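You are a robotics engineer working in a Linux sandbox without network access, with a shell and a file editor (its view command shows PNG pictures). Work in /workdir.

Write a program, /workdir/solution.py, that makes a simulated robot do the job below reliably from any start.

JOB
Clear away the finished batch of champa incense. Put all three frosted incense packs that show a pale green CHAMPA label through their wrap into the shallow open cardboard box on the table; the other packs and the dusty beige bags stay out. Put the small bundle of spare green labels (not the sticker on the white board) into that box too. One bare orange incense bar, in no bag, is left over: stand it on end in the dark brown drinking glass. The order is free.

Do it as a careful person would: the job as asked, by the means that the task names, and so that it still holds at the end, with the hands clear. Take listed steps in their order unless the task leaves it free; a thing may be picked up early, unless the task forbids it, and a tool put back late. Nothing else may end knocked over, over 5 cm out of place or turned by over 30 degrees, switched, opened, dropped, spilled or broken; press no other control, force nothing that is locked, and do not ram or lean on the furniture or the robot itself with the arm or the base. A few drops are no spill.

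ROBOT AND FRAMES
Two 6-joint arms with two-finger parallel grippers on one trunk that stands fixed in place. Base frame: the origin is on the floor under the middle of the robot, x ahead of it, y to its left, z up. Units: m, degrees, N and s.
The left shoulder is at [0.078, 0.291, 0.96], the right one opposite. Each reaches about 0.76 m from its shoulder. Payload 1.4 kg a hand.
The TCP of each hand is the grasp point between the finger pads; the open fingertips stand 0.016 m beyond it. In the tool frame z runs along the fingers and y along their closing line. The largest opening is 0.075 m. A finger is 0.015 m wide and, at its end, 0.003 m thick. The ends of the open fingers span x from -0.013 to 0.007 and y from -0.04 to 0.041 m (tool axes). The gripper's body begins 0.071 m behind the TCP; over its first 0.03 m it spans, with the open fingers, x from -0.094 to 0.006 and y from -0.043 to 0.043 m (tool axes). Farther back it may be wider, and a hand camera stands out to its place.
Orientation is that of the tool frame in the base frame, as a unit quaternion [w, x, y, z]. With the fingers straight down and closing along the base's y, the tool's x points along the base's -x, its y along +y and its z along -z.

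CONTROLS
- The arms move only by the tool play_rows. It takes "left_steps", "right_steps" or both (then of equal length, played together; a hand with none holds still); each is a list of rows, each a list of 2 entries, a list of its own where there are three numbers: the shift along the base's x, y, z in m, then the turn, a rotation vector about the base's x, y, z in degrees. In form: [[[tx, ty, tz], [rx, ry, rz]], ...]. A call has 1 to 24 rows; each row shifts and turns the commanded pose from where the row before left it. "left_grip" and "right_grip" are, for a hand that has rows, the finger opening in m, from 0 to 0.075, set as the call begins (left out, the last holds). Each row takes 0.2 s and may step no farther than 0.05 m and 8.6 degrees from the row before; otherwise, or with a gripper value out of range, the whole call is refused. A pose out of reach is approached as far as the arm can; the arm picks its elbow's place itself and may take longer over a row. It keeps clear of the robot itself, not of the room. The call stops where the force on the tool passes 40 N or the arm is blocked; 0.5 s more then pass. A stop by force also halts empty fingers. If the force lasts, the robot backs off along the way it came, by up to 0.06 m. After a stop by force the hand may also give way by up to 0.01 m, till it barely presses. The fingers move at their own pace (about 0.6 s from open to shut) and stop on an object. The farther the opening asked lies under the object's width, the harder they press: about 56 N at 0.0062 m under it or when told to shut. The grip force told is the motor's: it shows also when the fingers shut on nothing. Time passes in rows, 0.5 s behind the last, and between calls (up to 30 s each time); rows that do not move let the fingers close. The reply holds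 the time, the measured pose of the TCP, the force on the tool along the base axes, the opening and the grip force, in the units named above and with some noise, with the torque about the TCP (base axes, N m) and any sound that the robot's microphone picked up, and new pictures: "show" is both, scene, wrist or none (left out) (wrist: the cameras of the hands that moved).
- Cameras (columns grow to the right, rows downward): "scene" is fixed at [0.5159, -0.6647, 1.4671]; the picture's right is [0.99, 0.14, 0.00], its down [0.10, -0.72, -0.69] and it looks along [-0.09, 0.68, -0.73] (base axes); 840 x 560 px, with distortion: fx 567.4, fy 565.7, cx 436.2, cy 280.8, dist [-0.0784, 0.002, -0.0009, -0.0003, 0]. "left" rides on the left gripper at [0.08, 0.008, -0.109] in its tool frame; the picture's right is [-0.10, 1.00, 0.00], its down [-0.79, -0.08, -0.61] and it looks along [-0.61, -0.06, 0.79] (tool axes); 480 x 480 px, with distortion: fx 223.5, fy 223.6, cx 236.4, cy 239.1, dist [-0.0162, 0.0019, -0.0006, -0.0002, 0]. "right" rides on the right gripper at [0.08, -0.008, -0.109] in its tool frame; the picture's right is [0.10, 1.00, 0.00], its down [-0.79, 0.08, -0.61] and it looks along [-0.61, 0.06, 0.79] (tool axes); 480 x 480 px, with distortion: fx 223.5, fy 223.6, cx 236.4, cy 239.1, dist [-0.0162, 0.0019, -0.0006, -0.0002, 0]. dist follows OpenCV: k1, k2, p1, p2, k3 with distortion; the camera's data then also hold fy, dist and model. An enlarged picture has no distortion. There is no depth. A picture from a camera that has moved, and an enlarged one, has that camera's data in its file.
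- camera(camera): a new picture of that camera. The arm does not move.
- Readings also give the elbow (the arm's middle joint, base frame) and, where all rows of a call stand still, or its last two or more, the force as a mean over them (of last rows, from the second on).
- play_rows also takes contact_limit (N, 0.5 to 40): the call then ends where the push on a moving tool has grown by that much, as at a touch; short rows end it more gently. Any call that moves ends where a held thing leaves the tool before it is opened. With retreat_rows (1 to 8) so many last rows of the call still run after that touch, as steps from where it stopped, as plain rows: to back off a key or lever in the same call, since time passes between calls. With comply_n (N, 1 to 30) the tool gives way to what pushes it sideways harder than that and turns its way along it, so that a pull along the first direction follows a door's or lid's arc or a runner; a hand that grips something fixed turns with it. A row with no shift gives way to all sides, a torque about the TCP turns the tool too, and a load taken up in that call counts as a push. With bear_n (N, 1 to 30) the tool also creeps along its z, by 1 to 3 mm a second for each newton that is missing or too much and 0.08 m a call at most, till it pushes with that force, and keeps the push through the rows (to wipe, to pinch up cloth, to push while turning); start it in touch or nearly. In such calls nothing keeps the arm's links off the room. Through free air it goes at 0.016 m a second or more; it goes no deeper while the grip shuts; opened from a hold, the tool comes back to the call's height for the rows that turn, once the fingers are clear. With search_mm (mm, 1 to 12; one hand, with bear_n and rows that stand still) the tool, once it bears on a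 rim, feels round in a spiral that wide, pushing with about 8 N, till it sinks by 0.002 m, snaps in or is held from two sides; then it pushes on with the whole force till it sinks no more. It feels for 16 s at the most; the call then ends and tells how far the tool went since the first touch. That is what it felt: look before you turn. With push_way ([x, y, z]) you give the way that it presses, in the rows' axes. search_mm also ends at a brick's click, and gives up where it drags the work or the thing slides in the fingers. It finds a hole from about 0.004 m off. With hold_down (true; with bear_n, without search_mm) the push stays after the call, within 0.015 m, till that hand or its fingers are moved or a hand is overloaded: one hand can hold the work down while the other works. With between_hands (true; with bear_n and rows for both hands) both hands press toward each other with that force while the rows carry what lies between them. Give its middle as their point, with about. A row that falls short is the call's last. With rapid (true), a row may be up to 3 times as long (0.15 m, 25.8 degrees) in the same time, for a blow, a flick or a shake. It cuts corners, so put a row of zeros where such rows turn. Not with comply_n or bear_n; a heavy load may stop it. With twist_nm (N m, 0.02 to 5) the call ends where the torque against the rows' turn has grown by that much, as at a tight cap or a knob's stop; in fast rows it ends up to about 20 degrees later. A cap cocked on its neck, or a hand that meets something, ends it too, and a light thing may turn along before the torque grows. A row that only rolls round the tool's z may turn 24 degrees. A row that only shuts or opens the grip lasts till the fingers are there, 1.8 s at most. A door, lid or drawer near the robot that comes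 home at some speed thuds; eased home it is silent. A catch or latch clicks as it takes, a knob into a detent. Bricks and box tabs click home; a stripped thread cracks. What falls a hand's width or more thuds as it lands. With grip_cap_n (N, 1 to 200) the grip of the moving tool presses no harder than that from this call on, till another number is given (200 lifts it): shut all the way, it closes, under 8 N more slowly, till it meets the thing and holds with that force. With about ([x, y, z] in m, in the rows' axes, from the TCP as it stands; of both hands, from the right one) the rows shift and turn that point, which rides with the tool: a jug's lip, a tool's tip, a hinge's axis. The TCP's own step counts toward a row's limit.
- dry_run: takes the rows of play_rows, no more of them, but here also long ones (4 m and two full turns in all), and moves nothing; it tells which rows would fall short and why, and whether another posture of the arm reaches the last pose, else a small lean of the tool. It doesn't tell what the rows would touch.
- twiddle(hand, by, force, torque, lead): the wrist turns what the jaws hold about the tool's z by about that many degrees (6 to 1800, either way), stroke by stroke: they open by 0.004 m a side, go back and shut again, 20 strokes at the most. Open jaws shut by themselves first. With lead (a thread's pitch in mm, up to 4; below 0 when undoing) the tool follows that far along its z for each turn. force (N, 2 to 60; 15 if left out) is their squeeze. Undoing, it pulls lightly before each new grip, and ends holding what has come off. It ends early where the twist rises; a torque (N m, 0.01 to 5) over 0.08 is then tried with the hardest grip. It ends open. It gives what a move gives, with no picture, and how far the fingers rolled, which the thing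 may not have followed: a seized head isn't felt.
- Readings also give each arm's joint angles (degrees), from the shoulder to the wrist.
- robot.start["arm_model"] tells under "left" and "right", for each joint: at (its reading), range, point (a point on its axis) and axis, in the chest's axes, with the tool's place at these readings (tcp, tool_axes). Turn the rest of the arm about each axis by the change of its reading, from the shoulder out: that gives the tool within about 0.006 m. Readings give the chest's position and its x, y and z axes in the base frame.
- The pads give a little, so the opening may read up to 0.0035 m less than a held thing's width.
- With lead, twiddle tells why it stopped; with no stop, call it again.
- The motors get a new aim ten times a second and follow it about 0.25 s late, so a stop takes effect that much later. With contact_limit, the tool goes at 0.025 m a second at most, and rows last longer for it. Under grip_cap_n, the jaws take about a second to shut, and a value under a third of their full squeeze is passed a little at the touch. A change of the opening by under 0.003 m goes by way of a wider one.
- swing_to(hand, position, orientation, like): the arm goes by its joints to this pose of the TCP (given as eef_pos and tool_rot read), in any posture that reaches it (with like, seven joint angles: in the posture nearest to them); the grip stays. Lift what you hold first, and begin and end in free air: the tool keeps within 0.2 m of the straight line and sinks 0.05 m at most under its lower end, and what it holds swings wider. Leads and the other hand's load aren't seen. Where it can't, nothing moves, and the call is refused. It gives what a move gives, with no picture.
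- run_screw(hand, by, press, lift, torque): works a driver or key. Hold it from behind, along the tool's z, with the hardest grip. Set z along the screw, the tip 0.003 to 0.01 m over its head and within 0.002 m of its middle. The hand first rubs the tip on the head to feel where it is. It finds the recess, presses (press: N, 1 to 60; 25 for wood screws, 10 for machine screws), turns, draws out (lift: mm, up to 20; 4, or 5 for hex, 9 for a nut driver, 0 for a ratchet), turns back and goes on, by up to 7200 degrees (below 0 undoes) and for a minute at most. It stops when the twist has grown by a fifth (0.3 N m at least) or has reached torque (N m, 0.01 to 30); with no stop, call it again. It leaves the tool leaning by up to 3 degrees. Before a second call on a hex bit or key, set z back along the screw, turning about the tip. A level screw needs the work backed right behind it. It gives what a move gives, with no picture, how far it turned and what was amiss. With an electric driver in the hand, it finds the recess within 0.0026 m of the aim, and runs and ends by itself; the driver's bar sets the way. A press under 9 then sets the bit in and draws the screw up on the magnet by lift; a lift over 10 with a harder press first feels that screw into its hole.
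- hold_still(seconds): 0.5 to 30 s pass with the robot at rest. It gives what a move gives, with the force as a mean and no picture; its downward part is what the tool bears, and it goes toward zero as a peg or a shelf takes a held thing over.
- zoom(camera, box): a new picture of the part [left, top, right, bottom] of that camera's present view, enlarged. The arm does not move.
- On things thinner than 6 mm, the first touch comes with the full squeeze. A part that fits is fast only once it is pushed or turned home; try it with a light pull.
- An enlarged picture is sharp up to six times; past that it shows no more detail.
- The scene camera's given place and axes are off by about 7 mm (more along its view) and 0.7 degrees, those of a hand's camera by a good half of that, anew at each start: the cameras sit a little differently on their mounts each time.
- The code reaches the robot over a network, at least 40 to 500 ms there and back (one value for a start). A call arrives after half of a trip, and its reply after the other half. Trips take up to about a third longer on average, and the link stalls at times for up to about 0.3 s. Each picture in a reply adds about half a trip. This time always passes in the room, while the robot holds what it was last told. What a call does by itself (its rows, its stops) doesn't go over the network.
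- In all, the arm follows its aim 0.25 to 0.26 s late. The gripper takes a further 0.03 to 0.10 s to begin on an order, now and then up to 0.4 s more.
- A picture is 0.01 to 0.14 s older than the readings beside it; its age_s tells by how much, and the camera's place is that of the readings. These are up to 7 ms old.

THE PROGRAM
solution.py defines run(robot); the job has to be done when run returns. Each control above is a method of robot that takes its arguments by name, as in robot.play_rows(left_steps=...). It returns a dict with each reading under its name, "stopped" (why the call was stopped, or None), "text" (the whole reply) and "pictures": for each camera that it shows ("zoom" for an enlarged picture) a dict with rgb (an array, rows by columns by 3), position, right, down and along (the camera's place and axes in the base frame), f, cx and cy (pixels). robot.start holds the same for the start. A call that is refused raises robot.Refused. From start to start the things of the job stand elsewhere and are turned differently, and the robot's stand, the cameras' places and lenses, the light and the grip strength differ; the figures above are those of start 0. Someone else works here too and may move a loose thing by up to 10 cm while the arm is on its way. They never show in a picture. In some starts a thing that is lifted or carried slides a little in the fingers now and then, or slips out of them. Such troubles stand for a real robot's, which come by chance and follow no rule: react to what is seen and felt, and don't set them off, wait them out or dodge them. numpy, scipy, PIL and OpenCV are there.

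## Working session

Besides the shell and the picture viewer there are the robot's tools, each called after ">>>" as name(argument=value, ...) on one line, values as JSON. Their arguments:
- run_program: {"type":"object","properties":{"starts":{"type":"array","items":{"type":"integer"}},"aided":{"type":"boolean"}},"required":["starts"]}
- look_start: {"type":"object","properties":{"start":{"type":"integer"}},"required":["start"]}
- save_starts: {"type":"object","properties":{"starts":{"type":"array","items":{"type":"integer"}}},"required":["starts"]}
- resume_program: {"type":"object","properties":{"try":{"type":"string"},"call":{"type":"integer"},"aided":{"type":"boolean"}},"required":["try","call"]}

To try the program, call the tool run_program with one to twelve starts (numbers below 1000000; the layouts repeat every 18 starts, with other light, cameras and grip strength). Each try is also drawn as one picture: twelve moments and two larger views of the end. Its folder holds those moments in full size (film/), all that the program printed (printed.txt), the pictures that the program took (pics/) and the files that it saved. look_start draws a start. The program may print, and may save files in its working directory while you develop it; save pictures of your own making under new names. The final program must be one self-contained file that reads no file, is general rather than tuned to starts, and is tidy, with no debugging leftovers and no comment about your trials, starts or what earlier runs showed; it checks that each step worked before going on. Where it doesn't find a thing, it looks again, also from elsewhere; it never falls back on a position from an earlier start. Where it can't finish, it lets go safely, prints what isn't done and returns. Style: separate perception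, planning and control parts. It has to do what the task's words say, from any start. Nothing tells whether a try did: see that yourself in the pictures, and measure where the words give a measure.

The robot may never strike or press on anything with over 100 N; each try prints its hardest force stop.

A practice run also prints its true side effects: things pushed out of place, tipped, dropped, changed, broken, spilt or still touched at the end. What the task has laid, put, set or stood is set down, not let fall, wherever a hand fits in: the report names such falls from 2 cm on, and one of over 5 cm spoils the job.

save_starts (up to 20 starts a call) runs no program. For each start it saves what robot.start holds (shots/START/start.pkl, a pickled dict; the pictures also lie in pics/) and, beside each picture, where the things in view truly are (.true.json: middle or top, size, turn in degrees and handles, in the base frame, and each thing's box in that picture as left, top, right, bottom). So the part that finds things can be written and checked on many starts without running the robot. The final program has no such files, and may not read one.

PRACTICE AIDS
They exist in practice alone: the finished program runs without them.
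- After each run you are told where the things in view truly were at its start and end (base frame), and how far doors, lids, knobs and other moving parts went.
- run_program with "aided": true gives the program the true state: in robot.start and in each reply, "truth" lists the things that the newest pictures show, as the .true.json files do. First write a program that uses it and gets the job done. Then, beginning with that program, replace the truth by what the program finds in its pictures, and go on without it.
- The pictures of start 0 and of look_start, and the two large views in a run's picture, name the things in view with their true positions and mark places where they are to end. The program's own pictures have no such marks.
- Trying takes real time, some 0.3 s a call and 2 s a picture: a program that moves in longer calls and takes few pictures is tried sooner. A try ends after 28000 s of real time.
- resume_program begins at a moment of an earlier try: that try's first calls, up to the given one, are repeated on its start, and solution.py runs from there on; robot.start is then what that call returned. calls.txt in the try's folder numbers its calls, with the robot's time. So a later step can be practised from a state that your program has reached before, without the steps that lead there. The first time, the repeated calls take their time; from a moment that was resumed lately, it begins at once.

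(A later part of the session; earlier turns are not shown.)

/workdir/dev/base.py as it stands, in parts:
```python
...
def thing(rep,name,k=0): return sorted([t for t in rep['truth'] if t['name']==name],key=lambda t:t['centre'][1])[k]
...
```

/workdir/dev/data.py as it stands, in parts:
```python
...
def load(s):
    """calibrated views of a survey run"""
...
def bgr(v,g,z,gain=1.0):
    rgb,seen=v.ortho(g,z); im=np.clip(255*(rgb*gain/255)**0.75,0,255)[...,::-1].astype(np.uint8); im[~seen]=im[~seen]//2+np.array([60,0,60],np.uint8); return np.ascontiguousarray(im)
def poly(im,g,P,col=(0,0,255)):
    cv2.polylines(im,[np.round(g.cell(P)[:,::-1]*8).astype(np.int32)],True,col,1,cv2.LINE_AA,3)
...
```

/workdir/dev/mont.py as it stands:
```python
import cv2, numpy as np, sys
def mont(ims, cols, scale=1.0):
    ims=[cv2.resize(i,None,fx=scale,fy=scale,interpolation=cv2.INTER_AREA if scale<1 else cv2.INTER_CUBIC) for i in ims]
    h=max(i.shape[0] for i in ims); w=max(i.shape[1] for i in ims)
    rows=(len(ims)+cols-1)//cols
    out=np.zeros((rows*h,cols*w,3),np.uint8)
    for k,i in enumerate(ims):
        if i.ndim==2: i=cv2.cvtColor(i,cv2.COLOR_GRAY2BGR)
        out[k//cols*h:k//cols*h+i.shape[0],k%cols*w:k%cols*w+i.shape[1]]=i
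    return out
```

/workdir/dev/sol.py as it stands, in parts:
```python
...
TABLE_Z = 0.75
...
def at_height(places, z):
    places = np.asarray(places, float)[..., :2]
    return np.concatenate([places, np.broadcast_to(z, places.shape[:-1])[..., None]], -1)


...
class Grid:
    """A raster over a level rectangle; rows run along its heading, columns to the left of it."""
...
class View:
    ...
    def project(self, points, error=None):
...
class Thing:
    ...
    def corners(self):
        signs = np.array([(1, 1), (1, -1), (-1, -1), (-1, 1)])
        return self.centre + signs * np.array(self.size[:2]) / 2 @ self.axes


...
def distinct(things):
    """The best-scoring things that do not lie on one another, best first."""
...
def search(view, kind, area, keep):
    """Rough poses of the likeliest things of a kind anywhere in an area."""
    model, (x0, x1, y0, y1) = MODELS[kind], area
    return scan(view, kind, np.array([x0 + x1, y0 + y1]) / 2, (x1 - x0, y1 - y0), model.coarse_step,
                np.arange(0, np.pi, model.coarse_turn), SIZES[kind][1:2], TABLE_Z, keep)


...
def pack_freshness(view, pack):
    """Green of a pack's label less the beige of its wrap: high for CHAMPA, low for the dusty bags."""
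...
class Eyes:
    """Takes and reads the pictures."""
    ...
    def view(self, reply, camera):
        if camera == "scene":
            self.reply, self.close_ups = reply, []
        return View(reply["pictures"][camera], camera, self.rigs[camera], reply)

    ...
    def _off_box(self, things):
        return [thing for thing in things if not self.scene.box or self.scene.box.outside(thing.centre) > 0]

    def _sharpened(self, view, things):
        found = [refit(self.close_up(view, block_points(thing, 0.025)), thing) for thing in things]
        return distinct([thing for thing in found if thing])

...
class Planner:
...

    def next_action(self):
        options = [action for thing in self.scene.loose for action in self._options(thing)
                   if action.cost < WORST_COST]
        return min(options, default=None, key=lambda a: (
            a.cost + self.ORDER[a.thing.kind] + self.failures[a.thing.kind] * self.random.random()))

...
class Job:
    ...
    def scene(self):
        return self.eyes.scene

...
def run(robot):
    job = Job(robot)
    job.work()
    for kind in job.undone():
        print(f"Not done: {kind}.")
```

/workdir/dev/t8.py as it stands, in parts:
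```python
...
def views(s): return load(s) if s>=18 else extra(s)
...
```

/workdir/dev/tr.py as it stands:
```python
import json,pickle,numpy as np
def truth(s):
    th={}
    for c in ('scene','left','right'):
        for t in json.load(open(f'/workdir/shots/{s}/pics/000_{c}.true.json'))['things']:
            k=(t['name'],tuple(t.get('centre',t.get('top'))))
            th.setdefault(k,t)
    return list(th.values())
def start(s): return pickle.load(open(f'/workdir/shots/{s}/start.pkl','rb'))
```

View /workdir/runs/008_start36/film.png

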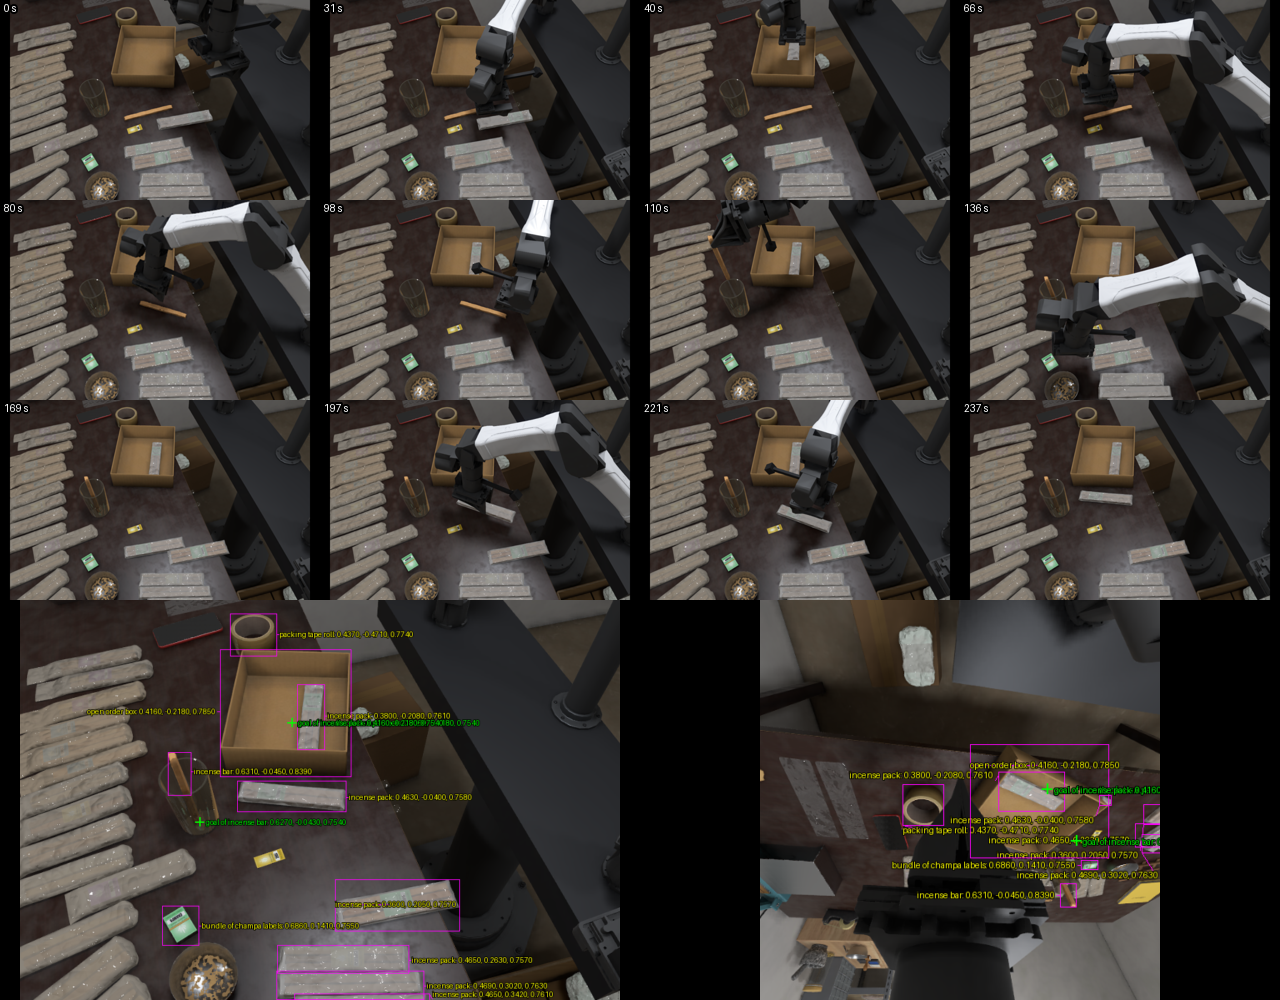

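```bash
cd /workdir/dev; cat build.py data.py; cat > replay.py <<'E'
import pickle, cv2, numpy as np, os, json
def load_run(d):
    d = d if os.path.isdir(d) else '/workdir/runs/' + d
    f = open(d + '/log.pkl', 'rb'); out = []
    while True:
        try: out.append(pickle.load(f))
        except EOFError: break
    for n, (name, k, rep) in enumerate(out):
        for c, p in rep.get('pictures', {}).items():
            fn = f'{d}/pics/{n:03d}_{c}.png'
            if os.path.exists(fn): p['rgb'] = cv2.imread(fn)[..., ::-1].copy()
    return out
class Done(BaseException): pass
class Replay:
    class Refused(Exception): pass
    def __init__(s, log, stop=None): s.log = log; s.start = log[0][2]; s.n = 0; s.stop = stop
    def __getattr__(s, name):
        def call(**k):
            if s.n + 1 >= len(s.log) or (s.stop and s.n + 1 > s.stop): raise Done()
            s.n += 1
            assert s.log[s.n][0] == name, (s.n, name, s.log[s.n][0])
            return s.log[s.n][2]
        return call
E
python - <<'E'
from replay import *
log = load_run('008_start41')
for n,(name,k,rep) in enumerate(log[:26]): print(n,name,list(rep.get('pictures',{})), k.get('box',''), [('rgb' in p) for p in rep.get('pictures',{}).values()])
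print(log[2][2]['truth'])
E
cat /workdir/runs/008_start41/calls.txt | head -30 | cut -c1-100
```

```text
import glob,sys
src=''.join(open(f).read() for f in sorted(glob.glob('/workdir/src/[0-9]*.py'))).rstrip()+'\n'
open('/workdir/dev/sol.py','w').write(src)
if len(sys.argv)>1:
    open('/workdir/solution.py','w').write(src+''.join('\n\n'+open('/workdir/dev/'+a).read() for a in sys.argv[1:] if a!='final'))
from sol import *
import pickle,glob,os,time
import tr
from mont import mont
np.set_printoptions(precision=1,suppress=True,linewidth=200)
def fmt(e): return np.r_[np.degrees(e[:3]),e[3:]*1000]
GL={3:(0.686,-0.047),12:(0.673,-0.054),15:(0.677,-0.083)}
def layout(s):
    T=tr.truth(s%18); D={}
    def o(t): return (np.array(t['centre'][:2]),wrap(np.radians(t['yaw']+90),np.pi),t['size'])
    P=[]
    for t in T:
        n=t['name']
        if n=='incense pack':
            if all(np.linalg.norm(o(t)[0]-p[0])>0.01 for p in P): P.append(o(t))
        elif n=='incense bar': D['bar']=o(t)
        elif n.startswith('bundle'): D['bundle']=o(t)
        elif n=='open order box': D['box']=o(t)
        elif 'tumbler' in n: D['glass']=np.array(t.get('centre',t.get('top'))[:2])
    P.sort(key=lambda p:p[0][1]); D['packs']=P[:3]; D['others']=P[3:]
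    if 'glass' not in D: D['glass']=np.array(GL[s%18])
    D['shift']=np.round((P[1][0]-[0.486,0.151])/0.05)*0.05
    D['bowl']=D['shift']+[0.66,0.238]; D['edge']=0.3+D['shift'][0]; D['slip']=D['shift']+[0.529,0.065]
    return D
def load(s):
    """calibrated views of a survey run"""
    L=pickle.load(open(glob.glob(f'/workdir/runs/00[67]_start{s}/log.pkl')[0],'rb')); st=L[0][1]
    rigs={n:Rig() for n in('scene',)+HANDS}; V={}
    V['start']=View(st['pictures']['scene'],'scene',rigs['scene'],st)
    for h in HANDS: V[h+'0']=View(st['pictures'][h],h,rigs[h],st); V[h]=View(L[1][1]['pictures'][h],h,rigs[h],L[1][1])
    pk=L[2][1]; V['scene']=View(pk['pictures']['scene'],'scene',rigs['scene'],pk)
    for tag,r in L[3:]: V[tag]=View(r['pictures']['zoom'],'scene',rigs['scene'],pk)
    f=f'/workdir/pics/cal{s}.pkl'; names=['left0','right0','left','right']
    if not os.path.exists(f):
        Registration(rigs).calibrate(V['scene'],[V[n] for n in names])
        pickle.dump(({n:r.error for n,r in rigs.items()},{n:V[n].own_error for n in names}),open(f,'wb'))
    a,b=pickle.load(open(f,'rb'))
    for n in a: rigs[n].error=a[n]
    for n in b: V[n].own_error=b[n]
    return V
def bgr(v,g,z,gain=1.0):
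    rgb,seen=v.ortho(g,z); im=np.clip(255*(rgb*gain/255)**0.75,0,255)[...,::-1].astype(np.uint8); im[~seen]=im[~seen]//2+np.array([60,0,60],np.uint8); return np.ascontiguousarray(im)
def poly(im,g,P,col=(0,0,255)):
    cv2.polylines(im,[np.round(g.cell(P)[:,::-1]*8).astype(np.int32)],True,col,1,cv2.LINE_AA,3)
def rectP(c,a,l,w): return np.array([c+i*unit(a)*l/2+j*unit(a+np.pi/2)*w/2 for i,j in((1,1),(1,-1),(-1,-1),(-1,1))])
0 start ['scene', 'right', 'left']  [True, True, True]
1 play_rows ['right', 'left']  [True, True]
2 play_rows ['scene']  [True]
3 zoom ['zoom'] [397, 352, 708, 560] [True]
4 zoom ['zoom'] [324, 230, 620, 427] [False]
5 zoom ['zoom'] [556, 370, 840, 560] [True]
6 play_rows ['scene', 'right']  [False, False]
7 play_rows []  []
8 play_rows []  []
9 play_rows []  []
10 play_rows []  []
11 play_rows ['scene', 'right']  [False, False]
12 play_rows []  []
13 play_rows []  []
14 play_rows []  []
15 play_rows []  []
16 play_rows []  []
17 play_rows ['scene']  [False]
18 zoom ['zoom'] [397, 352, 708, 560] [False]
19 zoom ['zoom'] [323, 232, 621, 430] [False]
20 zoom ['zoom'] [451, 185, 680, 338] [False]
21 play_rows ['scene', 'left']  [True, False]
22 play_rows []  []
23 play_rows []  []
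24 play_rows []  []
25 play_rows []  []
[{'name': 'incense bar', 'centre': [0.47, 0.02, 0.755], 'size': [0.014, 0.17, 0.011], 'yaw': -90.0, 'tilt': 0, 'foot_top_z': [0.75, 0.761]}, {'name': 'tumbler', 'top': [0.656, -0.073, 0.754], 'size': [0.045, 0.045], 'yaw': -81.0}, {'name': 'incense pack', 'centre': [0.478, 0.115, 0.757], 'size': [0.036, 0.179, 0.013], 'yaw': -96.0, 'tilt': 0, 'foot_top_z': [0.75, 0.763]}, {'name': 'order box', 'top': [0.47, -0.169, 0.754], 'size': [0.206, 0.246], 'yaw': 9.0}, {'name': 'incense pack', 'centre': [0.486, 0.151, 0.758], 'size': [0.034, 0.186, 0.016], 'yaw': -97.0, 'tilt': 0, 'foot_top_z': [0.75, 0.766]}, {'name': 'bundle of champa labels', 'centre': [0.691, 0.136, 0.755], 'size': [0.034, 0.048, 0.011], 'yaw': -24.0, 'tilt': 0, 'foot_top_z': [0.75, 0.761]}, {'name': 'incense pack', 'centre': [0.472, 0.192, 0.757], 'size': [0.042, 0.184, 0.013], 'yaw': -97.0, 'tilt': 0, 'foot_top_z': [0.75, 0.763]}, {'name': 'packing tape roll', 'centre': [0.437, -0.471, 0.774], 'size': [0.095, 0.094, 0.048], 'yaw': -90.0, 'tilt': 0, 'foot_top_z': [0.75, 0.798]}, {'name': 'new cellophane bag', 'centre': [0.449, 0.427, 0.755], 'corners': [[0.578, 0.402, 0.755], [0.343, 0.513, 0.755], [0.315, 0.454, 0.755], [0.55, 0.344, 0.755]], 'top_z': 0.756}, {'name': 'sealed bundle of cellophane bags', 'centre': [0.454, 0.421, 0.752], 'corners': [[0.597, 0.387, 0.753], [0.344, 0.518, 0.753], [0.312, 0.456, 0.753], [0.564, 0.324, 0.752]], 'top_z': 0.753}, {'name': 'crumpled empty bag', 'centre': [0.448, 0.552, 0.762], 'corners': [[0.564, 0.517, 0.765], [0.567, 0.578, 0.768], [0.327, 0.588, 0.757], [0.325, 0.525, 0.768]], 'top_z': 0.775}, {'name': 'incense pack', 'centre': [0.465, 0.342, 0.761], 'size': [0.042, 0.182, 0.016], 'yaw': -106.0, 'tilt': 4, 'foot_top_z': [0.75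, 0.772]}, {'name': 'incense pack', 'centre': [0.469, 0.302, 0.763], 'size': [0.029, 0.202, 0.025], 'yaw': -106.0, 'tilt': 0, 'foot_top_z': [0.75, 0.775]}, {'name': 'crumpled empty bag', 'centre': [0.509, 0.482, 0.757], 'corners': [[0.594, 0.492, 0.758], [0.425, 0.511, 0.753], [0.42, 0.474, 0.756], [0.589, 0.451, 0.756]], 'top_z': 0.767}, {'name': 'incense pack', 'centre': [0.465, 0.263, 0.757], 'size': [0.036, 0.184, 0.013], 'yaw': -107.0, 'tilt': 0, 'foot_top_z': [0.75, 0.763]}]
1 1.9 s play_rows
2 5.3 s play_rows
3 17.3 s zoom
4 25.5 s zoom
5 26.0 s zoom
6 38.8 s play_rows
7 41.0 s play_rows
8 42.3 s play_rows
9 43.5 s play_rows
10 44.9 s play_rows
11 48.9 s play_rows
12 51.3 s play_rows
13 52.5 s play_rows
14 53.8 s play_rows
15 55.0 s play_rows
16 56.6 s play_rows
17 62.0 s play_rows
18 64.8 s zoom
19 65.8 s zoom
20 66.3 s zoom
21 72.9 s play_rows
22 75.5 s play_rows
23 76.7 s play_rows
24 78.1 s play_rows
25 79.5 s play_rows
26 83.7 s play_rows
27 84.4 s zoom
28 86.1 s play_rows
29 86.6 s zoom
30 88.4 s play_rows
```

```bash
cd /workdir/dev; python - <<'E'
import re
s=open('replay.py').read()
a=s.index('    for n, (name, k, rep)'); b=s.index('    return out')
s=s[:a]+'''    import glob
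    files = {}
    for fn in sorted(glob.glob(d + '/pics/*.png')): files.setdefault(os.path.basename(fn)[4:-4], []).append(fn)
    for n, (name, k, rep) in enumerate(out):
        for c, p in rep.get('pictures', {}).items():
            if files.get(c): p['file'] = files[c].pop(0); p['rgb'] = cv2.imread(p['file'])[..., ::-1].copy()
'''+s[b:]
open('replay.py','w').write(s)
E
python build.py; cat > t20.py <<'E'
import sys, sol
from sol import *
from replay import *
np.set_printoptions(precision=0,suppress=True,linewidth=200)
def th(t): return 'None' if t is None else f'{t.centre*1000} {np.degrees(t.heading):.0f} w{t.size[1]*1000:.0f} s{t.score:.2f}'
def _packs(self, view, kind, area, earlier):
    rough = self._off_box(earlier + search(view, kind, area, 10))
    fresh = [pack_freshness(view, pack) for pack in rough]
    print('call', R.n, view.camera, ' | '.join(f'{th(t)} f{f:.2f}' for t,f in zip(rough,fresh)))
    rough = [pack for pack, value in zip(rough, fresh) if value > max(fresh) - 0.14 and pack.score > 0.25]
    r=self._sharpened(view, distinct(rough)[:6]); print('   ->',' | '.join(map(th,r)))
    return [pack for pack in r if pack.score > 0.55]
Eyes._packs=_packs
R=Replay(load_run('008_start'+sys.argv[1]),int(sys.argv[2]))
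try: run(R)
except Done: pass
E
time python t20.py 41 21; time python t20.py 45 57
```

```text
call 2 scene [477. 114.] -6 w38 s0.93 f-0.24 | [471. 193.] -6 w38 s0.64 f-0.31 | [483. 154.] -6 w38 s0.59 f-0.27 | [541. 315.] 63 w38 s0.42 f-0.23 | [683. 109.] 84 w38 s0.30 f-0.04 | [772. -61.] 6 w38 s0.30 f-0.29 | [355. 409.] 63 w38 s0.28 f-0.26 | [504. 335.] 69 w38 s0.25 f-0.24 | [780. 156.] -42 w38 s0.22 f-0.43 | [ 761. -124.] -30 w38 s0.21 f-0.29
   -> [679. 109.] 85 w34 s0.32
call 3 right [476. 117.] -6 w38 s0.94 f-0.21 | [477. 196.] -6 w38 s0.52 f-0.24 | [488. 156.] -6 w38 s0.45 f-0.23 | [753. 258.] -63 w38 s0.26 f-0.28 | [510. 252.] -15 w38 s0.26 f-0.26 | [ 285. -137.] -36 w38 s0.25 f-0.24 | [ 591. -539.] 18 w38 s0.24 f-0.23 | [762. 267.] 15 w38 s0.18 f-0.31
   -> [477. 117.] -6 w40 s0.94 | [475. 201.] -7 w34 s0.55 | [487. 156.] -6 w37 s0.51 | [509. 253.] -15 w40 s0.30
call 3 left [478. 114.] -6 w38 s0.73 f-0.23 | [469. 194.] -6 w38 s0.61 f-0.28 | [531. 316.] 63 w38 s0.53 f-0.22 | [492. 336.] 75 w38 s0.36 f-0.22 | [428. 369.] 48 w38 s0.36 f-0.23 | [591. 115.] 75 w38 s0.30 f-0.33 | [714. 143.] -36 w38 s0.28 f-0.17 | [731.  77.] -51 w38 s0.27 f-0.26 | [487. 151.] -6 w38 s0.26 f-0.26 | [361. 416.] 18 w38 s0.23 f-0.13
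   -> [478. 114.] -5 w40 s0.82 | [531. 315.] 64 w40 s0.50 | [429. 369.] 46 w37 s0.36
call 3 right [469. 194.] -6 w38 s0.69 f-0.25 | [477. 115.] -6 w38 s0.69 f-0.21 | [483. 155.] -6 w38 s0.53 f-0.22 | [533. 317.] -90 w38 s0.37 f-0.22 | [494. 387.] -90 w38 s0.30 f-0.19 | [392. 259.] -90 w38 s0.18 f-0.31 | [ 643. -521.] 63 w38 s0.16 f-0.25
   -> [477. 115.] -7 w40 s0.70 | [469. 194.] -6 w40 s0.70 | [483. 155.] -6 w37 s0.58 | [536. 316.] -89 w34 s0.37
call 17 scene [477. 117.] -6 w40 s0.94 f-0.24 | [469. 194.] -6 w40 s0.70 f-0.31 | [483. 155.] -6 w37 s0.58 f-0.27 | [477. 114.] -6 w38 s0.93 f-0.24 | [471. 193.] -6 w38 s0.65 f-0.30 | [483. 154.] -6 w38 s0.59 f-0.27 | [541. 315.] 63 w38 s0.44 f-0.23 | [683. 109.] 84 w38 s0.30 f-0.04 | [772. -61.] 6 w38 s0.30 f-0.29 | [361. 407.] 69 w38 s0.27 f-0.26 | [505. 334.] 69 w38 s0.25 f-0.24 | [780. 157.] -42 w38 s0.22 f-0.43 | [ 761. -124.] -30 w38 s0.21 f-0.29
   -> [679. 109.] 85 w34 s0.32
call 2 scene [341.  70.] 6 w38 s0.91 f-0.00 | [436. 146.] -6 w38 s0.73 f-0.04 | [424. 188.] -6 w38 s0.71 f-0.06 | [ 797. -217.] 9 w38 s0.65 f-0.23 | [ 766. -331.] 3 w38 s0.54 f-0.24 | [374. 377.] 54 w38 s0.36 f-0.03 | [ 769. -279.] 6 w38 s0.36 f-0.24 | [ 634. -457.] -72 w38 s0.35 f-0.21 | [495. 317.] 66 w38 s0.32 f0.00 | [601. 100.] -75 w38 s0.31 f0.15
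   -> [599.  99.] -75 w37 s0.34
call 3 right [337.  74.] 6 w38 s0.78 f0.02 | [444. 154.] -6 w38 s0.50 f-0.01 | [423. 193.] -3 w38 s0.45 f0.04 | [ 754. -227.] 3 w38 s0.39 f-0.24 | [715. 284.] 30 w38 s0.38 f-0.30 | [466. -63.] -75 w38 s0.38 f-0.28 | [652. 197.] 33 w38 s0.38 f-0.11 | [639. 299.] 69 w38 s0.33 f-0.21 | [479. 230.] -6 w38 s0.32 f-0.23 | [427. -65.] -75 w38 s0.29 f-0.33
   -> [342.  73.] 7 w40 s0.90 | [446. 154.] -5 w37 s0.57 | [424. 200.] -6 w34 s0.47
call 3 left [339.  71.] 6 w38 s0.66 f0.08 | [423. 191.] -6 w38 s0.63 f0.04 | [438. 149.] -6 w38 s0.60 f0.03 | [483. 313.] 60 w38 s0.51 f0.06 | [603. 100.] -72 w38 s0.39 f0.12 | [435. 336.] 72 w38 s0.34 f0.07 | [549. 110.] -87 w38 s0.33 f-0.04 | [668. 103.] -75 w38 s0.30 f-0.08 | [357. 402.] 78 w38 s0.30 f0.06 | [796.  67.] 15 w38 s0.27 f-0.14
   -> [345.  71.] 5 w40 s0.74 | [422. 190.] -5 w43 s0.73 | [438. 148.] -6 w37 s0.71 | [481. 312.] 59 w40 s0.50 | [601. 102.] -74 w34 s0.37
call 17 scene [334.  71.] 5 w40 s0.72 f-0.39 | [446. 154.] -5 w37 s0.57 f-0.04 | [422. 190.] -5 w43 s0.73 f-0.06 | [436. 146.] -6 w38 s0.73 f-0.04 | [424. 188.] -6 w38 s0.71 f-0.06 | [ 797. -217.] 9 w38 s0.63 f-0.23 | [ 766. -331.] 3 w38 s0.54 f-0.24 | [377. 377.] 51 w38 s0.36 f-0.03 | [ 770. -279.] 9 w38 s0.35 f-0.24 | [ 634. -458.] -72 w38 s0.34 f-0.22 | [601. 100.] -75 w38 s0.32 f0.15 | [491. 418.] -63 w38 s0.31 f0.08
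   -> [599.  99.] -75 w37 s0.34 | [491. 419.] -63 w40 s0.31
call 34 scene [436. 146.] -6 w38 s0.73 f-0.04 | [424. 188.] -6 w38 s0.71 f-0.06 | [ 797. -217.] 9 w38 s0.64 f-0.23 | [ 766. -331.] 3 w38 s0.54 f-0.24 | [378. 377.] 51 w38 s0.36 f-0.03 | [ 770. -279.] 9 w38 s0.35 f-0.24 | [241. 336.] -90 w38 s0.32 f-0.25 | [601. 100.] -75 w38 s0.32 f0.16 | [491. 419.] -63 w38 s0.31 f0.08
   -> [599.  99.] -75 w37 s0.34 | [491. 419.] -63 w40 s0.31
call 54 scene [436. 146.] -6 w38 s0.73 f-0.04 | [424. 188.] -6 w38 s0.71 f-0.06 | [ 797. -217.] 9 w38 s0.64 f-0.23 | [ 766. -331.] 3 w38 s0.54 f-0.24 | [378. 377.] 51 w38 s0.36 f-0.03 | [ 770. -279.] 9 w38 s0.35 f-0.24 | [601. 100.] -75 w38 s0.32 f0.15 | [491. 419.] -63 w38 s0.32 f0.07 | [ 634. -456.] -75 w38 s0.31 f-0.22
   -> [490. 419.] -63 w40 s0.32
real	0m37.001s
user	0m37.281s
sys	0m1.119s

real	0m52.554s
user	0m52.765s
sys	0m1.252s
```

```bash
cd /workdir/dev; cat > t21.py <<'E'
import sys,pickle,glob,numpy as np
def logs(d):
    f=open(d+'/log.pkl','rb'); out=[]
    while True:
        try: out.append(pickle.load(f))
        except EOFError: return out
def key(t): return t['name'][:14]+(str(round(t['size'][0]*1000))+'/'+str(round(t['size'][1]*1000)) if t['name']=='incense pack' else '')
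for d in sorted(glob.glob('/workdir/runs/'+sys.argv[1])):
    print('==',d[-11:]); last={}; low=[]
    for n,(name,k,rep) in enumerate(logs(d)):
        if name=='play_rows':
            for h in('left','right'):
                if h+'_steps' in k: low.append(np.array(rep[h+'_eef_pos']))
        seen=set()
        for t in rep.get('truth') or []:
            c=t.get('centre',t.get('top'))
            if c is None: continue
            c=np.array(c); K=key(t)
            if K in seen: continue
            seen.add(K)
            if K in last:
                c0,n0,y0,l0=last[K]
                if np.linalg.norm(c-c0)>0.006:
                    near=min([np.linalg.norm(p-c0) for p in low[max(l0-1,0):]]+[9])
                    if near>0.125 or (K.startswith('incense pack') and c[2]<0.77 and c0[2]<0.77 and np.linalg.norm(c-c0)<0.05): print(f'  {K} #{n0}->#{n} {c0} -> {c} yaw {y0}->{t.get("yaw")} nearest hand {near:.2f}')
            last[K]=(c,n,t.get('yaw'),len(low))
E
python t21.py '008*' | cut -c1-170
```

```text
== 008_start36
  tape strip #12->#13 [0.3   0.035 0.75 ] -> [ 0.3   -0.021  0.75 ] yaw -90.0->-84.0 nearest hand 0.13
  tape strip #18->#24 [ 0.3   -0.021  0.75 ] -> [0.3   0.035 0.75 ] yaw -84.0->-90.0 nearest hand 0.19
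  pino incense b #32->#45 [0.74  0.055 0.756] -> [0.745 0.04  0.756] yaw -82.0->-82.0 nearest hand 0.33
  pino incense b #52->#58 [0.745 0.04  0.756] -> [0.74  0.055 0.756] yaw -82.0->-82.0 nearest hand 0.24
  tape strip #99->#100 [0.3   0.035 0.75 ] -> [ 0.3   -0.021  0.75 ] yaw -90.0->-84.0 nearest hand 0.16
  pino incense b #99->#100 [0.74  0.055 0.756] -> [0.745 0.04  0.756] yaw -82.0->-82.0 nearest hand 0.34
== 008_start37
== 008_start38
  tape strip #0->#1 [0.25  0.085 0.75 ] -> [0.25  0.029 0.75 ] yaw -90.0->-84.0 nearest hand 0.28
  pino incense b #12->#13 [0.691 0.105 0.756] -> [0.695 0.089 0.756] yaw -82.0->-82.0 nearest hand 0.26
  tape strip #12->#28 [0.25  0.029 0.75 ] -> [0.25  0.085 0.75 ] yaw -84.0->-90.0 nearest hand 0.17
  incense pack36/179 #37->#38 [ 0.328 -0.141  0.761] -> [ 0.322 -0.142  0.761] yaw 166.0->164.0 nearest hand 0.01
  pino incense b #20->#44 [0.695 0.089 0.756] -> [0.691 0.105 0.756] yaw -82.0->-82.0 nearest hand 0.23
  incense pack42/184 #53->#54 [0.422 0.242 0.757] -> [0.441 0.241 0.757] yaw -97.0->-96.0 nearest hand 0.04
== 008_start39
  tape strip #11->#12 [0.3   0.085 0.75 ] -> [0.3   0.029 0.75 ] yaw -90.0->-84.0 nearest hand 0.14
  pino incense b #16->#28 [0.741 0.105 0.756] -> [0.745 0.089 0.756] yaw -82.0->-82.0 nearest hand 0.38
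  canela incense #32->#33 [0.832 0.005 0.758] -> [ 0.836 -0.009  0.758] yaw -83.0->-83.0 nearest hand 0.22
  pino incense b #35->#42 [0.745 0.089 0.756] -> [0.741 0.105 0.756] yaw -82.0->-82.0 nearest hand 0.20
  incense pack34/186 #54->#55 [0.36  0.216 0.758] -> [0.349 0.217 0.758] yaw -96.0->-96.0 nearest hand 0.10
  crumpled empty #60->#61 [0.448 0.602 0.762] -> [0.509 0.532 0.757] yaw None->None nearest hand 0.37
  crumpled empty #64->#65 [0.509 0.532 0.757] -> [0.448 0.602 0.762] yaw None->None nearest hand 0.32
  tape strip #75->#76 [0.3   0.085 0.75 ] -> [0.3   0.029 0.75 ] yaw -90.0->-84.0 nearest hand 0.15
  tape strip #95->#101 [0.3   0.029 0.75 ] -> [0.3   0.085 0.75 ] yaw -84.0->-90.0 nearest hand 0.24
== 008_start41
  pino incense b #10->#26 [0.74  0.055 0.756] -> [0.745 0.039 0.756] yaw -82.0->-82.0 nearest hand 0.34
  pino incense b #34->#38 [0.745 0.039 0.756] -> [0.74  0.055 0.756] yaw -82.0->-82.0 nearest hand 0.15
  canela incense #34->#38 [ 0.832 -0.045  0.758] -> [0.84  0.123 0.756] yaw -83.0->-79.0 nearest hand 0.25
== 008_start43
  pino incense b #19->#23 [0.695 0.039 0.756] -> [0.69  0.055 0.756] yaw -82.0->-82.0 nearest hand 0.16
  canela incense #19->#23 [ 0.786 -0.059  0.758] -> [0.79  0.123 0.756] yaw -83.0->-79.0 nearest hand 0.28
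  new cellophane #22->#28 [0.399 0.427 0.755] -> [ 0.438 -0.675  0.75 ] yaw None->None nearest hand 0.36
  pino incense b #27->#28 [0.69  0.055 0.756] -> [0.695 0.039 0.756] yaw -82.0->-82.0 nearest hand 0.14
  new cellophane #32->#33 [ 0.438 -0.675  0.75 ] -> [0.399 0.427 0.755] yaw None->None nearest hand 0.50
  pino incense b #32->#37 [0.695 0.039 0.756] -> [0.69  0.055 0.756] yaw -82.0->-82.0 nearest hand 0.20
== 008_start44
  crumpled empty #8->#13 [0.509 0.532 0.757] -> [0.448 0.602 0.762] yaw None->None nearest hand 0.40
== 008_start45
  tape strip #0->#1 [ 0.25  -0.021  0.75 ] -> [0.25  0.035 0.75 ] yaw -84.0->-90.0 nearest hand 0.29
  pino incense b #16->#23 [ 0.73  -0.378  0.756] -> [0.69  0.055 0.756] yaw -87.0->-82.0 nearest hand 0.31
  pino incense b #27->#45 [0.69  0.055 0.756] -> [0.695 0.039 0.756] yaw -82.0->-82.0 nearest hand 0.29
  pino incense b #52->#58 [0.695 0.039 0.756] -> [0.69  0.055 0.756] yaw -82.0->-82.0 nearest hand 0.18
  canela incense #52->#59 [ 0.782 -0.045  0.758] -> [0.79  0.123 0.756] yaw -83.0->-79.0 nearest hand 0.27
  pino incense b #69->#70 [0.69  0.055 0.756] -> [0.695 0.039 0.756] yaw -82.0->-82.0 nearest hand 0.16
  new cellophane #64->#74 [0.399 0.427 0.755] -> [ 0.438 -0.675  0.75 ] yaw None->None nearest hand 0.33
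  new cellophane #74->#75 [ 0.438 -0.675  0.75 ] -> [0.399 0.427 0.755] yaw None->None nearest hand 0.62
  pino incense b #74->#80 [0.695 0.039 0.756] -> [0.69  0.055 0.756] yaw -82.0->-82.0 nearest hand 0.23
== 008_start48
  pino incense b #13->#14 [0.74  0.055 0.756] -> [0.745 0.039 0.756] yaw -82.0->-82.0 nearest hand 0.32
  pino incense b #21->#26 [0.745 0.039 0.756] -> [0.74  0.055 0.756] yaw -82.0->-82.0 nearest hand 0.27
  incense pack34/186 #42->#43 [0.486 0.151 0.758] -> [0.492 0.158 0.758] yaw -97.0->-97.0 nearest hand 0.05
  incense pack42/184 #42->#43 [0.472 0.192 0.757] -> [0.474 0.2   0.757] yaw -97.0->-97.0 nearest hand 0.08
== 008_start49
  pino incense b #19->#24 [0.695 0.039 0.756] -> [0.69  0.055 0.756] yaw -82.0->-82.0 nearest hand 0.20
  incense pack34/186 #28->#29 [0.328 0.165 0.758] -> [0.317 0.167 0.758] yaw -97.0->-97.0 nearest hand 0.10
  tape strip #38->#39 [0.25  0.035 0.75 ] -> [ 0.25  -0.021  0.75 ] yaw -90.0->-84.0 nearest hand 0.17
  tape strip #43->#47 [ 0.25  -0.021  0.75 ] -> [0.25  0.035 0.75 ] yaw -84.0->-90.0 nearest hand 0.21
  tape strip #51->#52 [0.25  0.035 0.75 ] -> [ 0.25  -0.021  0.75 ] yaw -90.0->-84.0 nearest hand 0.19
  crumpled empty #46->#57 [0.459 0.482 0.757] -> [0.398 0.552 0.762] yaw None->None nearest hand 0.37
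  pino incense b #64->#65 [0.691 0.055 0.756] -> [0.695 0.039 0.756] yaw -82.0->-82.0 nearest hand 0.17
  crumpled empty #73->#74 [0.398 0.552 0.762] -> [0.459 0.482 0.757] yaw None->None nearest hand 0.34
  pino incense b #69->#75 [0.695 0.039 0.756] -> [0.691 0.055 0.756] yaw -82.0->-82.0 nearest hand 0.32
  incense pack42/184 #76->#77 [0.426 0.193 0.757] -> [0.425 0.187 0.757] yaw -98.0->-98.0 nearest hand 0.02
  pino incense b #77->#79 [0.691 0.055 0.756] -> [0.695 0.039 0.756] yaw -82.0->-82.0 nearest hand 0.30
  crumpled empty #78->#84 [0.459 0.482 0.757] -> [0.398 0.552 0.762] yaw None->None nearest hand 0.31
== 008_start50
  tape strip #0->#1 [0.25  0.085 0.75 ] -> [0.25  0.029 0.75 ] yaw -90.0->-84.0 nearest hand 0.27
  pino incense b #11->#12 [0.691 0.105 0.756] -> [0.695 0.089 0.756] yaw -82.0->-82.0 nearest hand 0.27
  pino incense b #19->#25 [0.695 0.089 0.756] -> [0.691 0.105 0.756] yaw -82.0->-82.0 nearest hand 0.20
  tape strip #11->#36 [0.25  0.029 0.75 ] -> [0.25  0.085 0.75 ] yaw -84.0->-90.0 nearest hand 0.22
  incense pack34/186 #36->#37 [0.335 0.21  0.758] -> [0.325 0.211 0.758] yaw -96.0->-95.0 nearest hand 0.10
  tape strip #37->#43 [0.25  0.085 0.75 ] -> [0.25  0.029 0.75 ] yaw -90.0->-84.0 nearest hand 0.20
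  tape strip #46->#52 [0.25  0.029 0.75 ] -> [0.25  0.085 0.75 ] yaw -84.0->-90.0 nearest hand 0.21
== 008_start53
  incense pack34/186 #31->#32 [0.509 0.142 0.758] -> [0.525 0.14  0.758] yaw -97.0->-97.0 nearest hand 0.11
  tape strip #41->#42 [0.25  0.035 0.75 ] -> [ 0.25  -0.021  0.75 ] yaw -90.0->-84.0 nearest hand 0.19
  incense pack36/179 #45->#46 [ 0.39  -0.221  0.76 ] -> [ 0.397 -0.217  0.761] yaw -97.0->-96.0 nearest hand 0.03
  incense pack34/186 #53->#54 [0.525 0.14  0.758] -> [0.525 0.134 0.758] yaw -97.0->-98.0 nearest hand 0.02
  tape strip #47->#56 [ 0.25  -0.021  0.75 ] -> [0.25  0.035 0.75 ] yaw -84.0->-90.0 nearest hand 0.13
```

```bash
cd /workdir/dev; cat > t22.py <<'E'
import sys,pickle,glob,numpy as np
from scipy.spatial.transform import Rotation
def logs(d):
    f=open(d+'/log.pkl','rb'); out=[]
    while True:
        try: out.append(pickle.load(f))
        except EOFError: return out
d='/workdir/runs/'+sys.argv[1]; a,b=int(sys.argv[2]),int(sys.argv[3]); names=sys.argv[4].split(',')
for n,(name,k,rep) in enumerate(logs(d)):
    if a<=n<=b and name!='zoom':
        h='left' if 'left_steps' in k else 'right'
        print(n,h[0],rep.get('clock'),(np.array(rep[h+'_eef_pos'])*1000).round(),rep[h+'_grip_width'],np.round(rep[h+'_force']),' | '.join(f"{(np.array(t.get('centre',t.get('top')))*1000).round()} y{t.get('yaw')} t{t.get('tilt')}" for t in rep.get('truth') or [] if any(x in t['name']+str(t.get('size')) for x in names)))
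E
python t22.py 008_start41 35 50 bundle\ of\ champa; python t22.py 008_start36 94 102 'pack[0.034'; python t22.py 008_start48 36 60 'pack[0.034,pack[0.042'
```

```text
35 l 99.1 [ 203.  441. 1019.] 0.0433 [1. 1. 2.] [691. 136. 755.] y-24.0 t0
38 l 108.5 [689. 142. 847.] 0.0635 [-12.   4.   0.] [691. 136. 755.] y-24.0 t0
39 l 110.7 [696. 137. 807.] 0.0635 [-3.  1.  1.] [645. 155. 755.] y-25.0 t0
40 l 112.0 [698. 133. 776.] 0.0635 [-6.  2.  2.] [645. 155. 755.] y-25.0 t0
41 l 113.4 [697. 132. 774.] 0.0 [-7.  3.  1.] [645. 155. 755.] y-25.0 t0
42 l 115.6 [698. 133. 776.] 0.0627 [ 2. -0. -1.] [645. 155. 755.] y-25.0 t0
95 r 220.5 [425.  64. 855.] 0.0694 [-4. -5.  0.] [427.  58. 758.] y-130.0 t0
96 r 222.8 [422.  75. 809.] 0.0694 [1. 1. 1.] [427.  58. 758.] y-130.0 t0
97 r 223.8 [417.  76. 775.] 0.0694 [-5. -6.  3.] [427.  58. 758.] y-130.0 t0
98 r 225.3 [418.  80. 775.] 0.0342 [-4. -5.  2.] [429.  61. 758.] y-130.0 t0
99 r 226.6 [417.  74. 847.] 0.0342 [-5. -7. -2.] [425.  57. 827.] y-130.0 t1
100 r 229.2 [ 456. -149.  887.] 0.0 [-4. -1. -1.] [463. -40. 758.] y-113.0 t0
101 r 230.3 [ 455. -148.  894.] 0.0 [ 1.  0. -1.] [463. -40. 758.] y-113.0 t0
102 r 234.1 [ 214. -441. 1016.] 0.0 [ 3. -1.  2.] [463. -40. 758.] y-113.0 t0
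36 l 97.9 [477. 107. 864.] 0.072 [ 0.  0. -1.] [486. 151. 758.] y-97.0 t0 | [472. 192. 757.] y-97.0 t0 | [465. 342. 761.] y-106.0 t4
37 l 102.2 [ 207.  440. 1011.] 0.072 [3. 1. 3.] [486. 151. 758.] y-97.0 t0 | [472. 192. 757.] y-97.0 t0 | [465. 342. 761.] y-106.0 t4
41 r 117.2 [444. 109. 837.] 0.0723 [-4. -6. -0.] [486. 151. 758.] y-97.0 t0 | [472. 192. 757.] y-97.0 t0 | [465. 342. 761.] y-106.0 t4
42 r 119.6 [448. 112. 795.] 0.0723 [-2. -2.  2.] [486. 151. 758.] y-97.0 t0 | [472. 192. 757.] y-97.0 t0 | [465. 342. 761.] y-106.0 t4
43 r 120.8 [454. 120. 778.] 0.0723 [-0.  0.  5.] [492. 158. 758.] y-97.0 t0 | [474. 200. 757.] y-97.0 t0 | [465. 342. 761.] y-106.0 t4
44 r 122.4 [452. 118. 866.] 0.0723 [-0.  1. -2.] [490. 157. 758.] y-97.0 t0 | [474. 200. 757.] y-97.0 t0 | [465. 342. 761.] y-106.0 t4
45 r 127.8 [ 196. -434. 1023.] 0.0723 [ 3. -1.  2.] [490. 157. 758.] y-97.0 t0 | [474. 200. 757.] y-97.0 t0 | [465. 342. 761.] y-106.0 t4
```

```bash
cd /workdir/runs; for s in 43 45 48 50 53; do echo "== $s"; grep -E "^(next_action|new_goal|confirm|touch_down|bar_in|covers|survey)|stopped|left the" 008_start$s/trace.txt | sed -E 's/box \[[^|]*\| glass [^|]*\|( bowl [^|]*\|)*//; s/next_action //; s/\[ +/[/g; s/\. +/ /g; s/\.\]/]/g; s/touch_down height/td/; s/ wall.*stopped/ STOP/' | cut -c1-130 | awk '/^====/{printf "\n%s",$0;next}/^survey/{next}{printf " ; %s",substr($0,1,72)}'; echo; done
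```

```text
== 43

==== put bar [307 34] -89 s0.85 right pitch 3 at [305 102 766] open 46 to [630 -114 907] cost 2.3 ; confirm bar [303 34] -90 s0.71 | wrist: bar [303 34] -90 s0.71 ; td -6.4 off [-1 0 -6] ; td -8.1 off [-0 1 -8] ; bar_in_glass 0.86
==== put bundle [613 135] 67 s0.70 left pitch 30 at [608 138 766] open 64 to [344 -193 770] cost 4.2 ; confirm bundle [618 135] 67 s0.74 | wrist: bundle [618 135] 67 s0.74 ; td 4.9 off [5 -2 5] ; td 10.3 off [3 -6 10] ; covers_box_floor 0.5492063492063493
==== push pack [439 148] -6 s0.87 left pitch 15 at [544 136 766] open 8 to [411 151 766] cost 2.1 ; confirm None | wrist: None
==== push pack [439 148] -6 s0.88 left pitch -0 at [321 161 766] open 8 to [482 143 766] cost 2.3 ; confirm pack [440 147] -6 s0.87 | wrist: None ;    #47 left rows 2 STOP in row 2 (left hand): the force on the tool pass
==== push pack [429 188] -6 s0.80 left pitch 10 at [534 177 766] open 8 to [401 191 766] cost 2.5 ; confirm None | wrist: pack [435 186] -3 s0.36
== 45

==== put pack [342 73] 7 s0.90 right pitch 3 at [340 73 766] open 72 to [457 -298 770] cost 0.2 ; confirm pack [334 71] 5 s0.71 | wrist: pack [334 71] 5 s0.71 ; td -1.4 off [-1 1 -1] ; td -1.2 off [-1 -2 -1] ; covers_box_floor 0.7611599869664386
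==== shift bar [420 17] 0 s0.89 left pitch 3 at [418 17 766] open 46 to [321 64 766] cost 3.0 ; confirm bar [423 18] 0 s0.82 | wrist: bar [423 18] 0 s0.82 ; td 0.7 off [0 -1 1] ; td -4.7 off [-2 0 -5]
==== put bar [308 66] 86 s0.88 left pitch -9 at [303 -3 767] open 46 to [595 -58 908] cost 1.8 ; confirm bar [309 68] 86 s0.70 | wrist: bar [309 68] 86 s0.70 ; td -0.7 off [-1 -1 -1] ; td 0.8 off [1 0 1] ; bar_in_glass 0.64
==== shift bundle [586 146] -75 s0.70 left pitch 39 at [579 143 765] open 73 to [293 -84 765] cost 2.5 ; confirm bundle [593 146] -75 s0.60 | wrist: bundle [593 146] -75 s0.60 ;    #60 left rows 2 STOP in row 2 (left hand): the force on the tool pass
==== shift bundle [586 146] -75 s0.70 left pitch 39 at [579 143 765] open 75 to [293 -84 765] cost 2.5 ; confirm bundle [592 146] -71 s0.60 | wrist: bundle [592 146] -71 s0.60 ; td 2.3 off [6 -1 2] ; td 2.8 off [3 -5 3]
==== push pack [425 188] -6 s0.82 left pitch 10 at [530 176 766] open 8 to [417 189 766] cost 2.5 ; confirm None | wrist: pack [433 188] -6 s0.39
==== push pack [425 188] -6 s0.83 left pitch 10 at [531 177 766] open 8 to [397 191 766] cost 2.5 ; confirm None | wrist: pack [431 185] -3 s0.39 ;    #91 left rows 2 STOP in row 2 (left hand): the force on the tool pass
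== 48

==== put bar [396 21] -24 s0.90 right pitch -9 at [333 49 767] open 46 to [662 -52 908] cost 1.9 ; confirm bar [398 20] -24 s0.70 | wrist: bar [398 20] -24 s0.70 ; td -1.6 off [0 -1 -2] ; td 1.4 off [2 0 1] ; bar_in_glass 0.77
==== shift pack [480 111] -6 s0.88 left pitch 3 at [477 111 766] open 72 to [364 71 766] cost 1.4 ; confirm pack [483 110] -6 s0.55 | wrist: pack [483 110] -6 s0.55 ; td 20.8 off [2 1 21]
==== shift pack [480 111] -6 s0.87 left pitch 3 at [478 111 766] open 72 to [364 71 766] cost 1.6 ; confirm pack [476 111] -6 s0.53 | wrist: pack [476 111] -6 s0.53 ; td 20.9 off [2 -0 21]
==== put pack [480 111] -6 s0.87 right pitch 39 at [449 114 765] open 72 to [399 -144 769] cost 1.9 ; confirm pack [483 111] -6 s0.94 | wrist: pack [483 111] -6 s0.94 ; td 13.9 off [6 8 14]
== 50

==== put bar [369 103] -2 s0.86 left pitch -3 at [437 100 766] open 46 to [610 -10 907] cost 1.8 ; confirm bar [370 103] -3 s0.67 | wrist: bar [370 103] -3 s0.67 ; td 1.0 off [1 -2 1] ; td 6.0 off [-2 -1 6] ; bar_in_glass 0.75
==== push pack [439 200] -6 s0.84 left pitch 15 at [543 190 766] open 8 to [390 205 766] cost 2.1 ; confirm None | wrist: pack [449 197] -7 s0.44
==== push pack [439 200] -6 s0.85 left pitch 10 at [544 189 766] open 8 to [411 203 766] cost 2.2 ; confirm None | wrist: pack [449 197] -6 s0.44 ; td 1.7 off [1 0 2]
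==== put pack [432 162] -5 s0.93 left pitch 33 at [401 165 766] open 72 to [413 -102 770] cost 1.2 ; confirm pack [432 160] -6 s0.80 | wrist: pack [432 160] -6 s0.80 ;    #45 left rows 2 STOP in row 2 (left hand): the force on the tool pass
==== shift pack [330 210] -5 s0.84 left pitch 3 at [316 211 766] open 69 to [341 68 766] cost 1.7 ; confirm pack [335 207] -5 s0.68 | wrist: pack [335 207] -5 s0.68 ;    #54 left rows 2 STOP in row 2 (left hand): the force on the tool pass
== 53

==== put bar [371 10] -21 s0.87 right pitch -9 at [306 35 767] open 46 to [613 -128 908] cost 1.8 ; confirm bar [370 8] -21 s0.79 | wrist: bar [370 8] -21 s0.79 ; td -4.1 off [-0 0 -4] ; td -7.8 off [1 1 -8] ; bar_in_glass 0.52
==== push pack [431 153] -6 s0.71 left pitch -0 at [312 165 766] open 8 to [453 151 766] cost 2.1 ; confirm pack [431 154] -6 s0.70 | wrist: None ; td 8.9 off [1 -2 9]
==== put pack [425 114] -6 s0.91 right pitch 27 at [395 117 766] open 72 to [357 -217 770] cost 1.2 ; confirm pack [426 111] -7 s0.85 | wrist: pack [426 111] -7 s0.85 ; td -4.0 off [0 -0 -4] ; td -6.1 off [-0 -1 -6] ; covers_box_floor 0.6565656565656566
==== shift pack [519 142] -6 s0.82 left pitch 9 at [528 141 766] open 69 to [317 53 766] cost 1.6 ; confirm pack [525 135] -6 s0.76 | wrist: pack [525 135] -6 s0.76 ; td 7.9 off [2 -1 8] ;    #58 left rows 2 STOP in row 2 (left hand): the force on the tool pass ; new_goal ==== shift pack [525 135] -6 s0.76 left pitch 9 at [533 134 766 ;    #62 left rows 2 STOP in row 2 (left hand): the force on the tool pass ;     raise Trouble(self.reply["stopped"] or "a pose is out of reach") ; <run_path>.Trouble: stopped in row 2 (left hand): the force on the tool  ;     raise Trouble(self.reply["stopped"] or "a pose is out of reach") ; <run_path>.Trouble: stopped in row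 2 (left hand): the force on the tool 
```

```bash
cd /workdir/dev; cat > t23.py <<'E'
import sys, sol
from sol import *
from replay import *
from data import bgr, poly
from mont import mont
np.set_printoptions(precision=0,suppress=True,linewidth=200)
ims=[]
old=Eyes.confirm
def confirm(self, thing, views):
    r=old(self,thing,views)
    if thing.kind=='pack':
        g=Grid(thing.centre,(0.26,0.2),0.0008,thing.heading); row=[]
        for v in [self.zooms[0] if self.zooms else self.overview, views[0]]:
            im=bgr(v,g,TABLE_Z+0.009); poly(im,g,thing.corners()); row.append(im)
        ims.append(np.hstack(row))
    return r
Eyes.confirm=confirm
olds=Eyes.survey
def survey(self,*a):
    r=olds(self,*a); p=[t for t in self.scene.loose if t.kind=='pack']
    self.zooms=[c for c in self.close_ups if p and (lambda px:(px>0).all() and (px<[840,560]).all())(c.project(at_height(p[-1].centre,0.76)))]; return r
Eyes.survey=survey
for s,n in (('38',62),('48',42),('50',34)):
    R=Replay(load_run('008_start'+s),n)
    try: run(R)
    except Done: pass
print(len(ims))
ims=ims[1:]; ims+=[ims[0]*0]*(-len(ims)%3)
cv2.imwrite('/workdir/pics/a.png',np.vstack([np.hstack(ims[i:i+3]) for i in range(0,len(ims),3)]))
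E
time python t23.py
```

```text
The pack needs another try: it is not where it was seen.
The pack needs another try: the fingers have not got down beside it.
The pack needs another try: it is not where it was seen.
The pack needs another try: the fingers have not got down beside it.Traceback (most recent call last):
  File "/workdir/dev/t23.py", line 25, in <module>
    try: run(R)
         ~~~^^^
  File "/workdir/dev/sol.py", line 1796, in run
    job.work()
    ~~~~~~~~^^
  File "/workdir/dev/sol.py", line 1601, in work
    self.attempt(action)
    ~~~~~~~~~~~~^^^^^^^^
  File "/workdir/dev/sol.py", line 1681, in attempt
    self.eyes.survey(reply)
    ~~~~~~~~~~~~~~~~^^^^^^^
  File "/workdir/dev/t23.py", line 20, in survey
    r=olds(self,*a); p=[t for t in self.scene.loose if t.kind=='pack']
  File "/workdir/dev/sol.py", line 996, in survey
    new = find(view, kind, area, [thing for thing in earlier if thing.kind == kind])
  File "/workdir/dev/sol.py", line 1028, in _packs
    return [pack for pack in self._sharpened(view, distinct(rough)[:6]) if pack.score > 0.55]
                             ~~~~~~~~~~~~~~~^^^^^^^^^^^^^^^^^^^^^^^^^^^
  File "/workdir/dev/sol.py", line 1020, in _sharpened
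    found = [refit(self.close_up(view, block_points(thing, 0.025)), thing) for thing in things]
                   ~~~~~~~~~~~~~^^^^^^^^^^^^^^^^^^^^^^^^^^^^^^^^^^
  File "/workdir/dev/sol.py", line 977, in close_up
    zoom = self.robot.zoom(camera="scene", box=[int(v) for v in (*corner, *(corner + size))])
  File "/workdir/dev/replay.py", line 23, in call
    assert s.log[s.n][0] == name, (s.n, name, s.log[s.n][0])
           ^^^^^^^^^^^^^^^^^^^^^
AssertionError: (33, 'zoom', 'play_rows')

real	1m34.888s
user	1m36.354s
sys	0m1.352s
```

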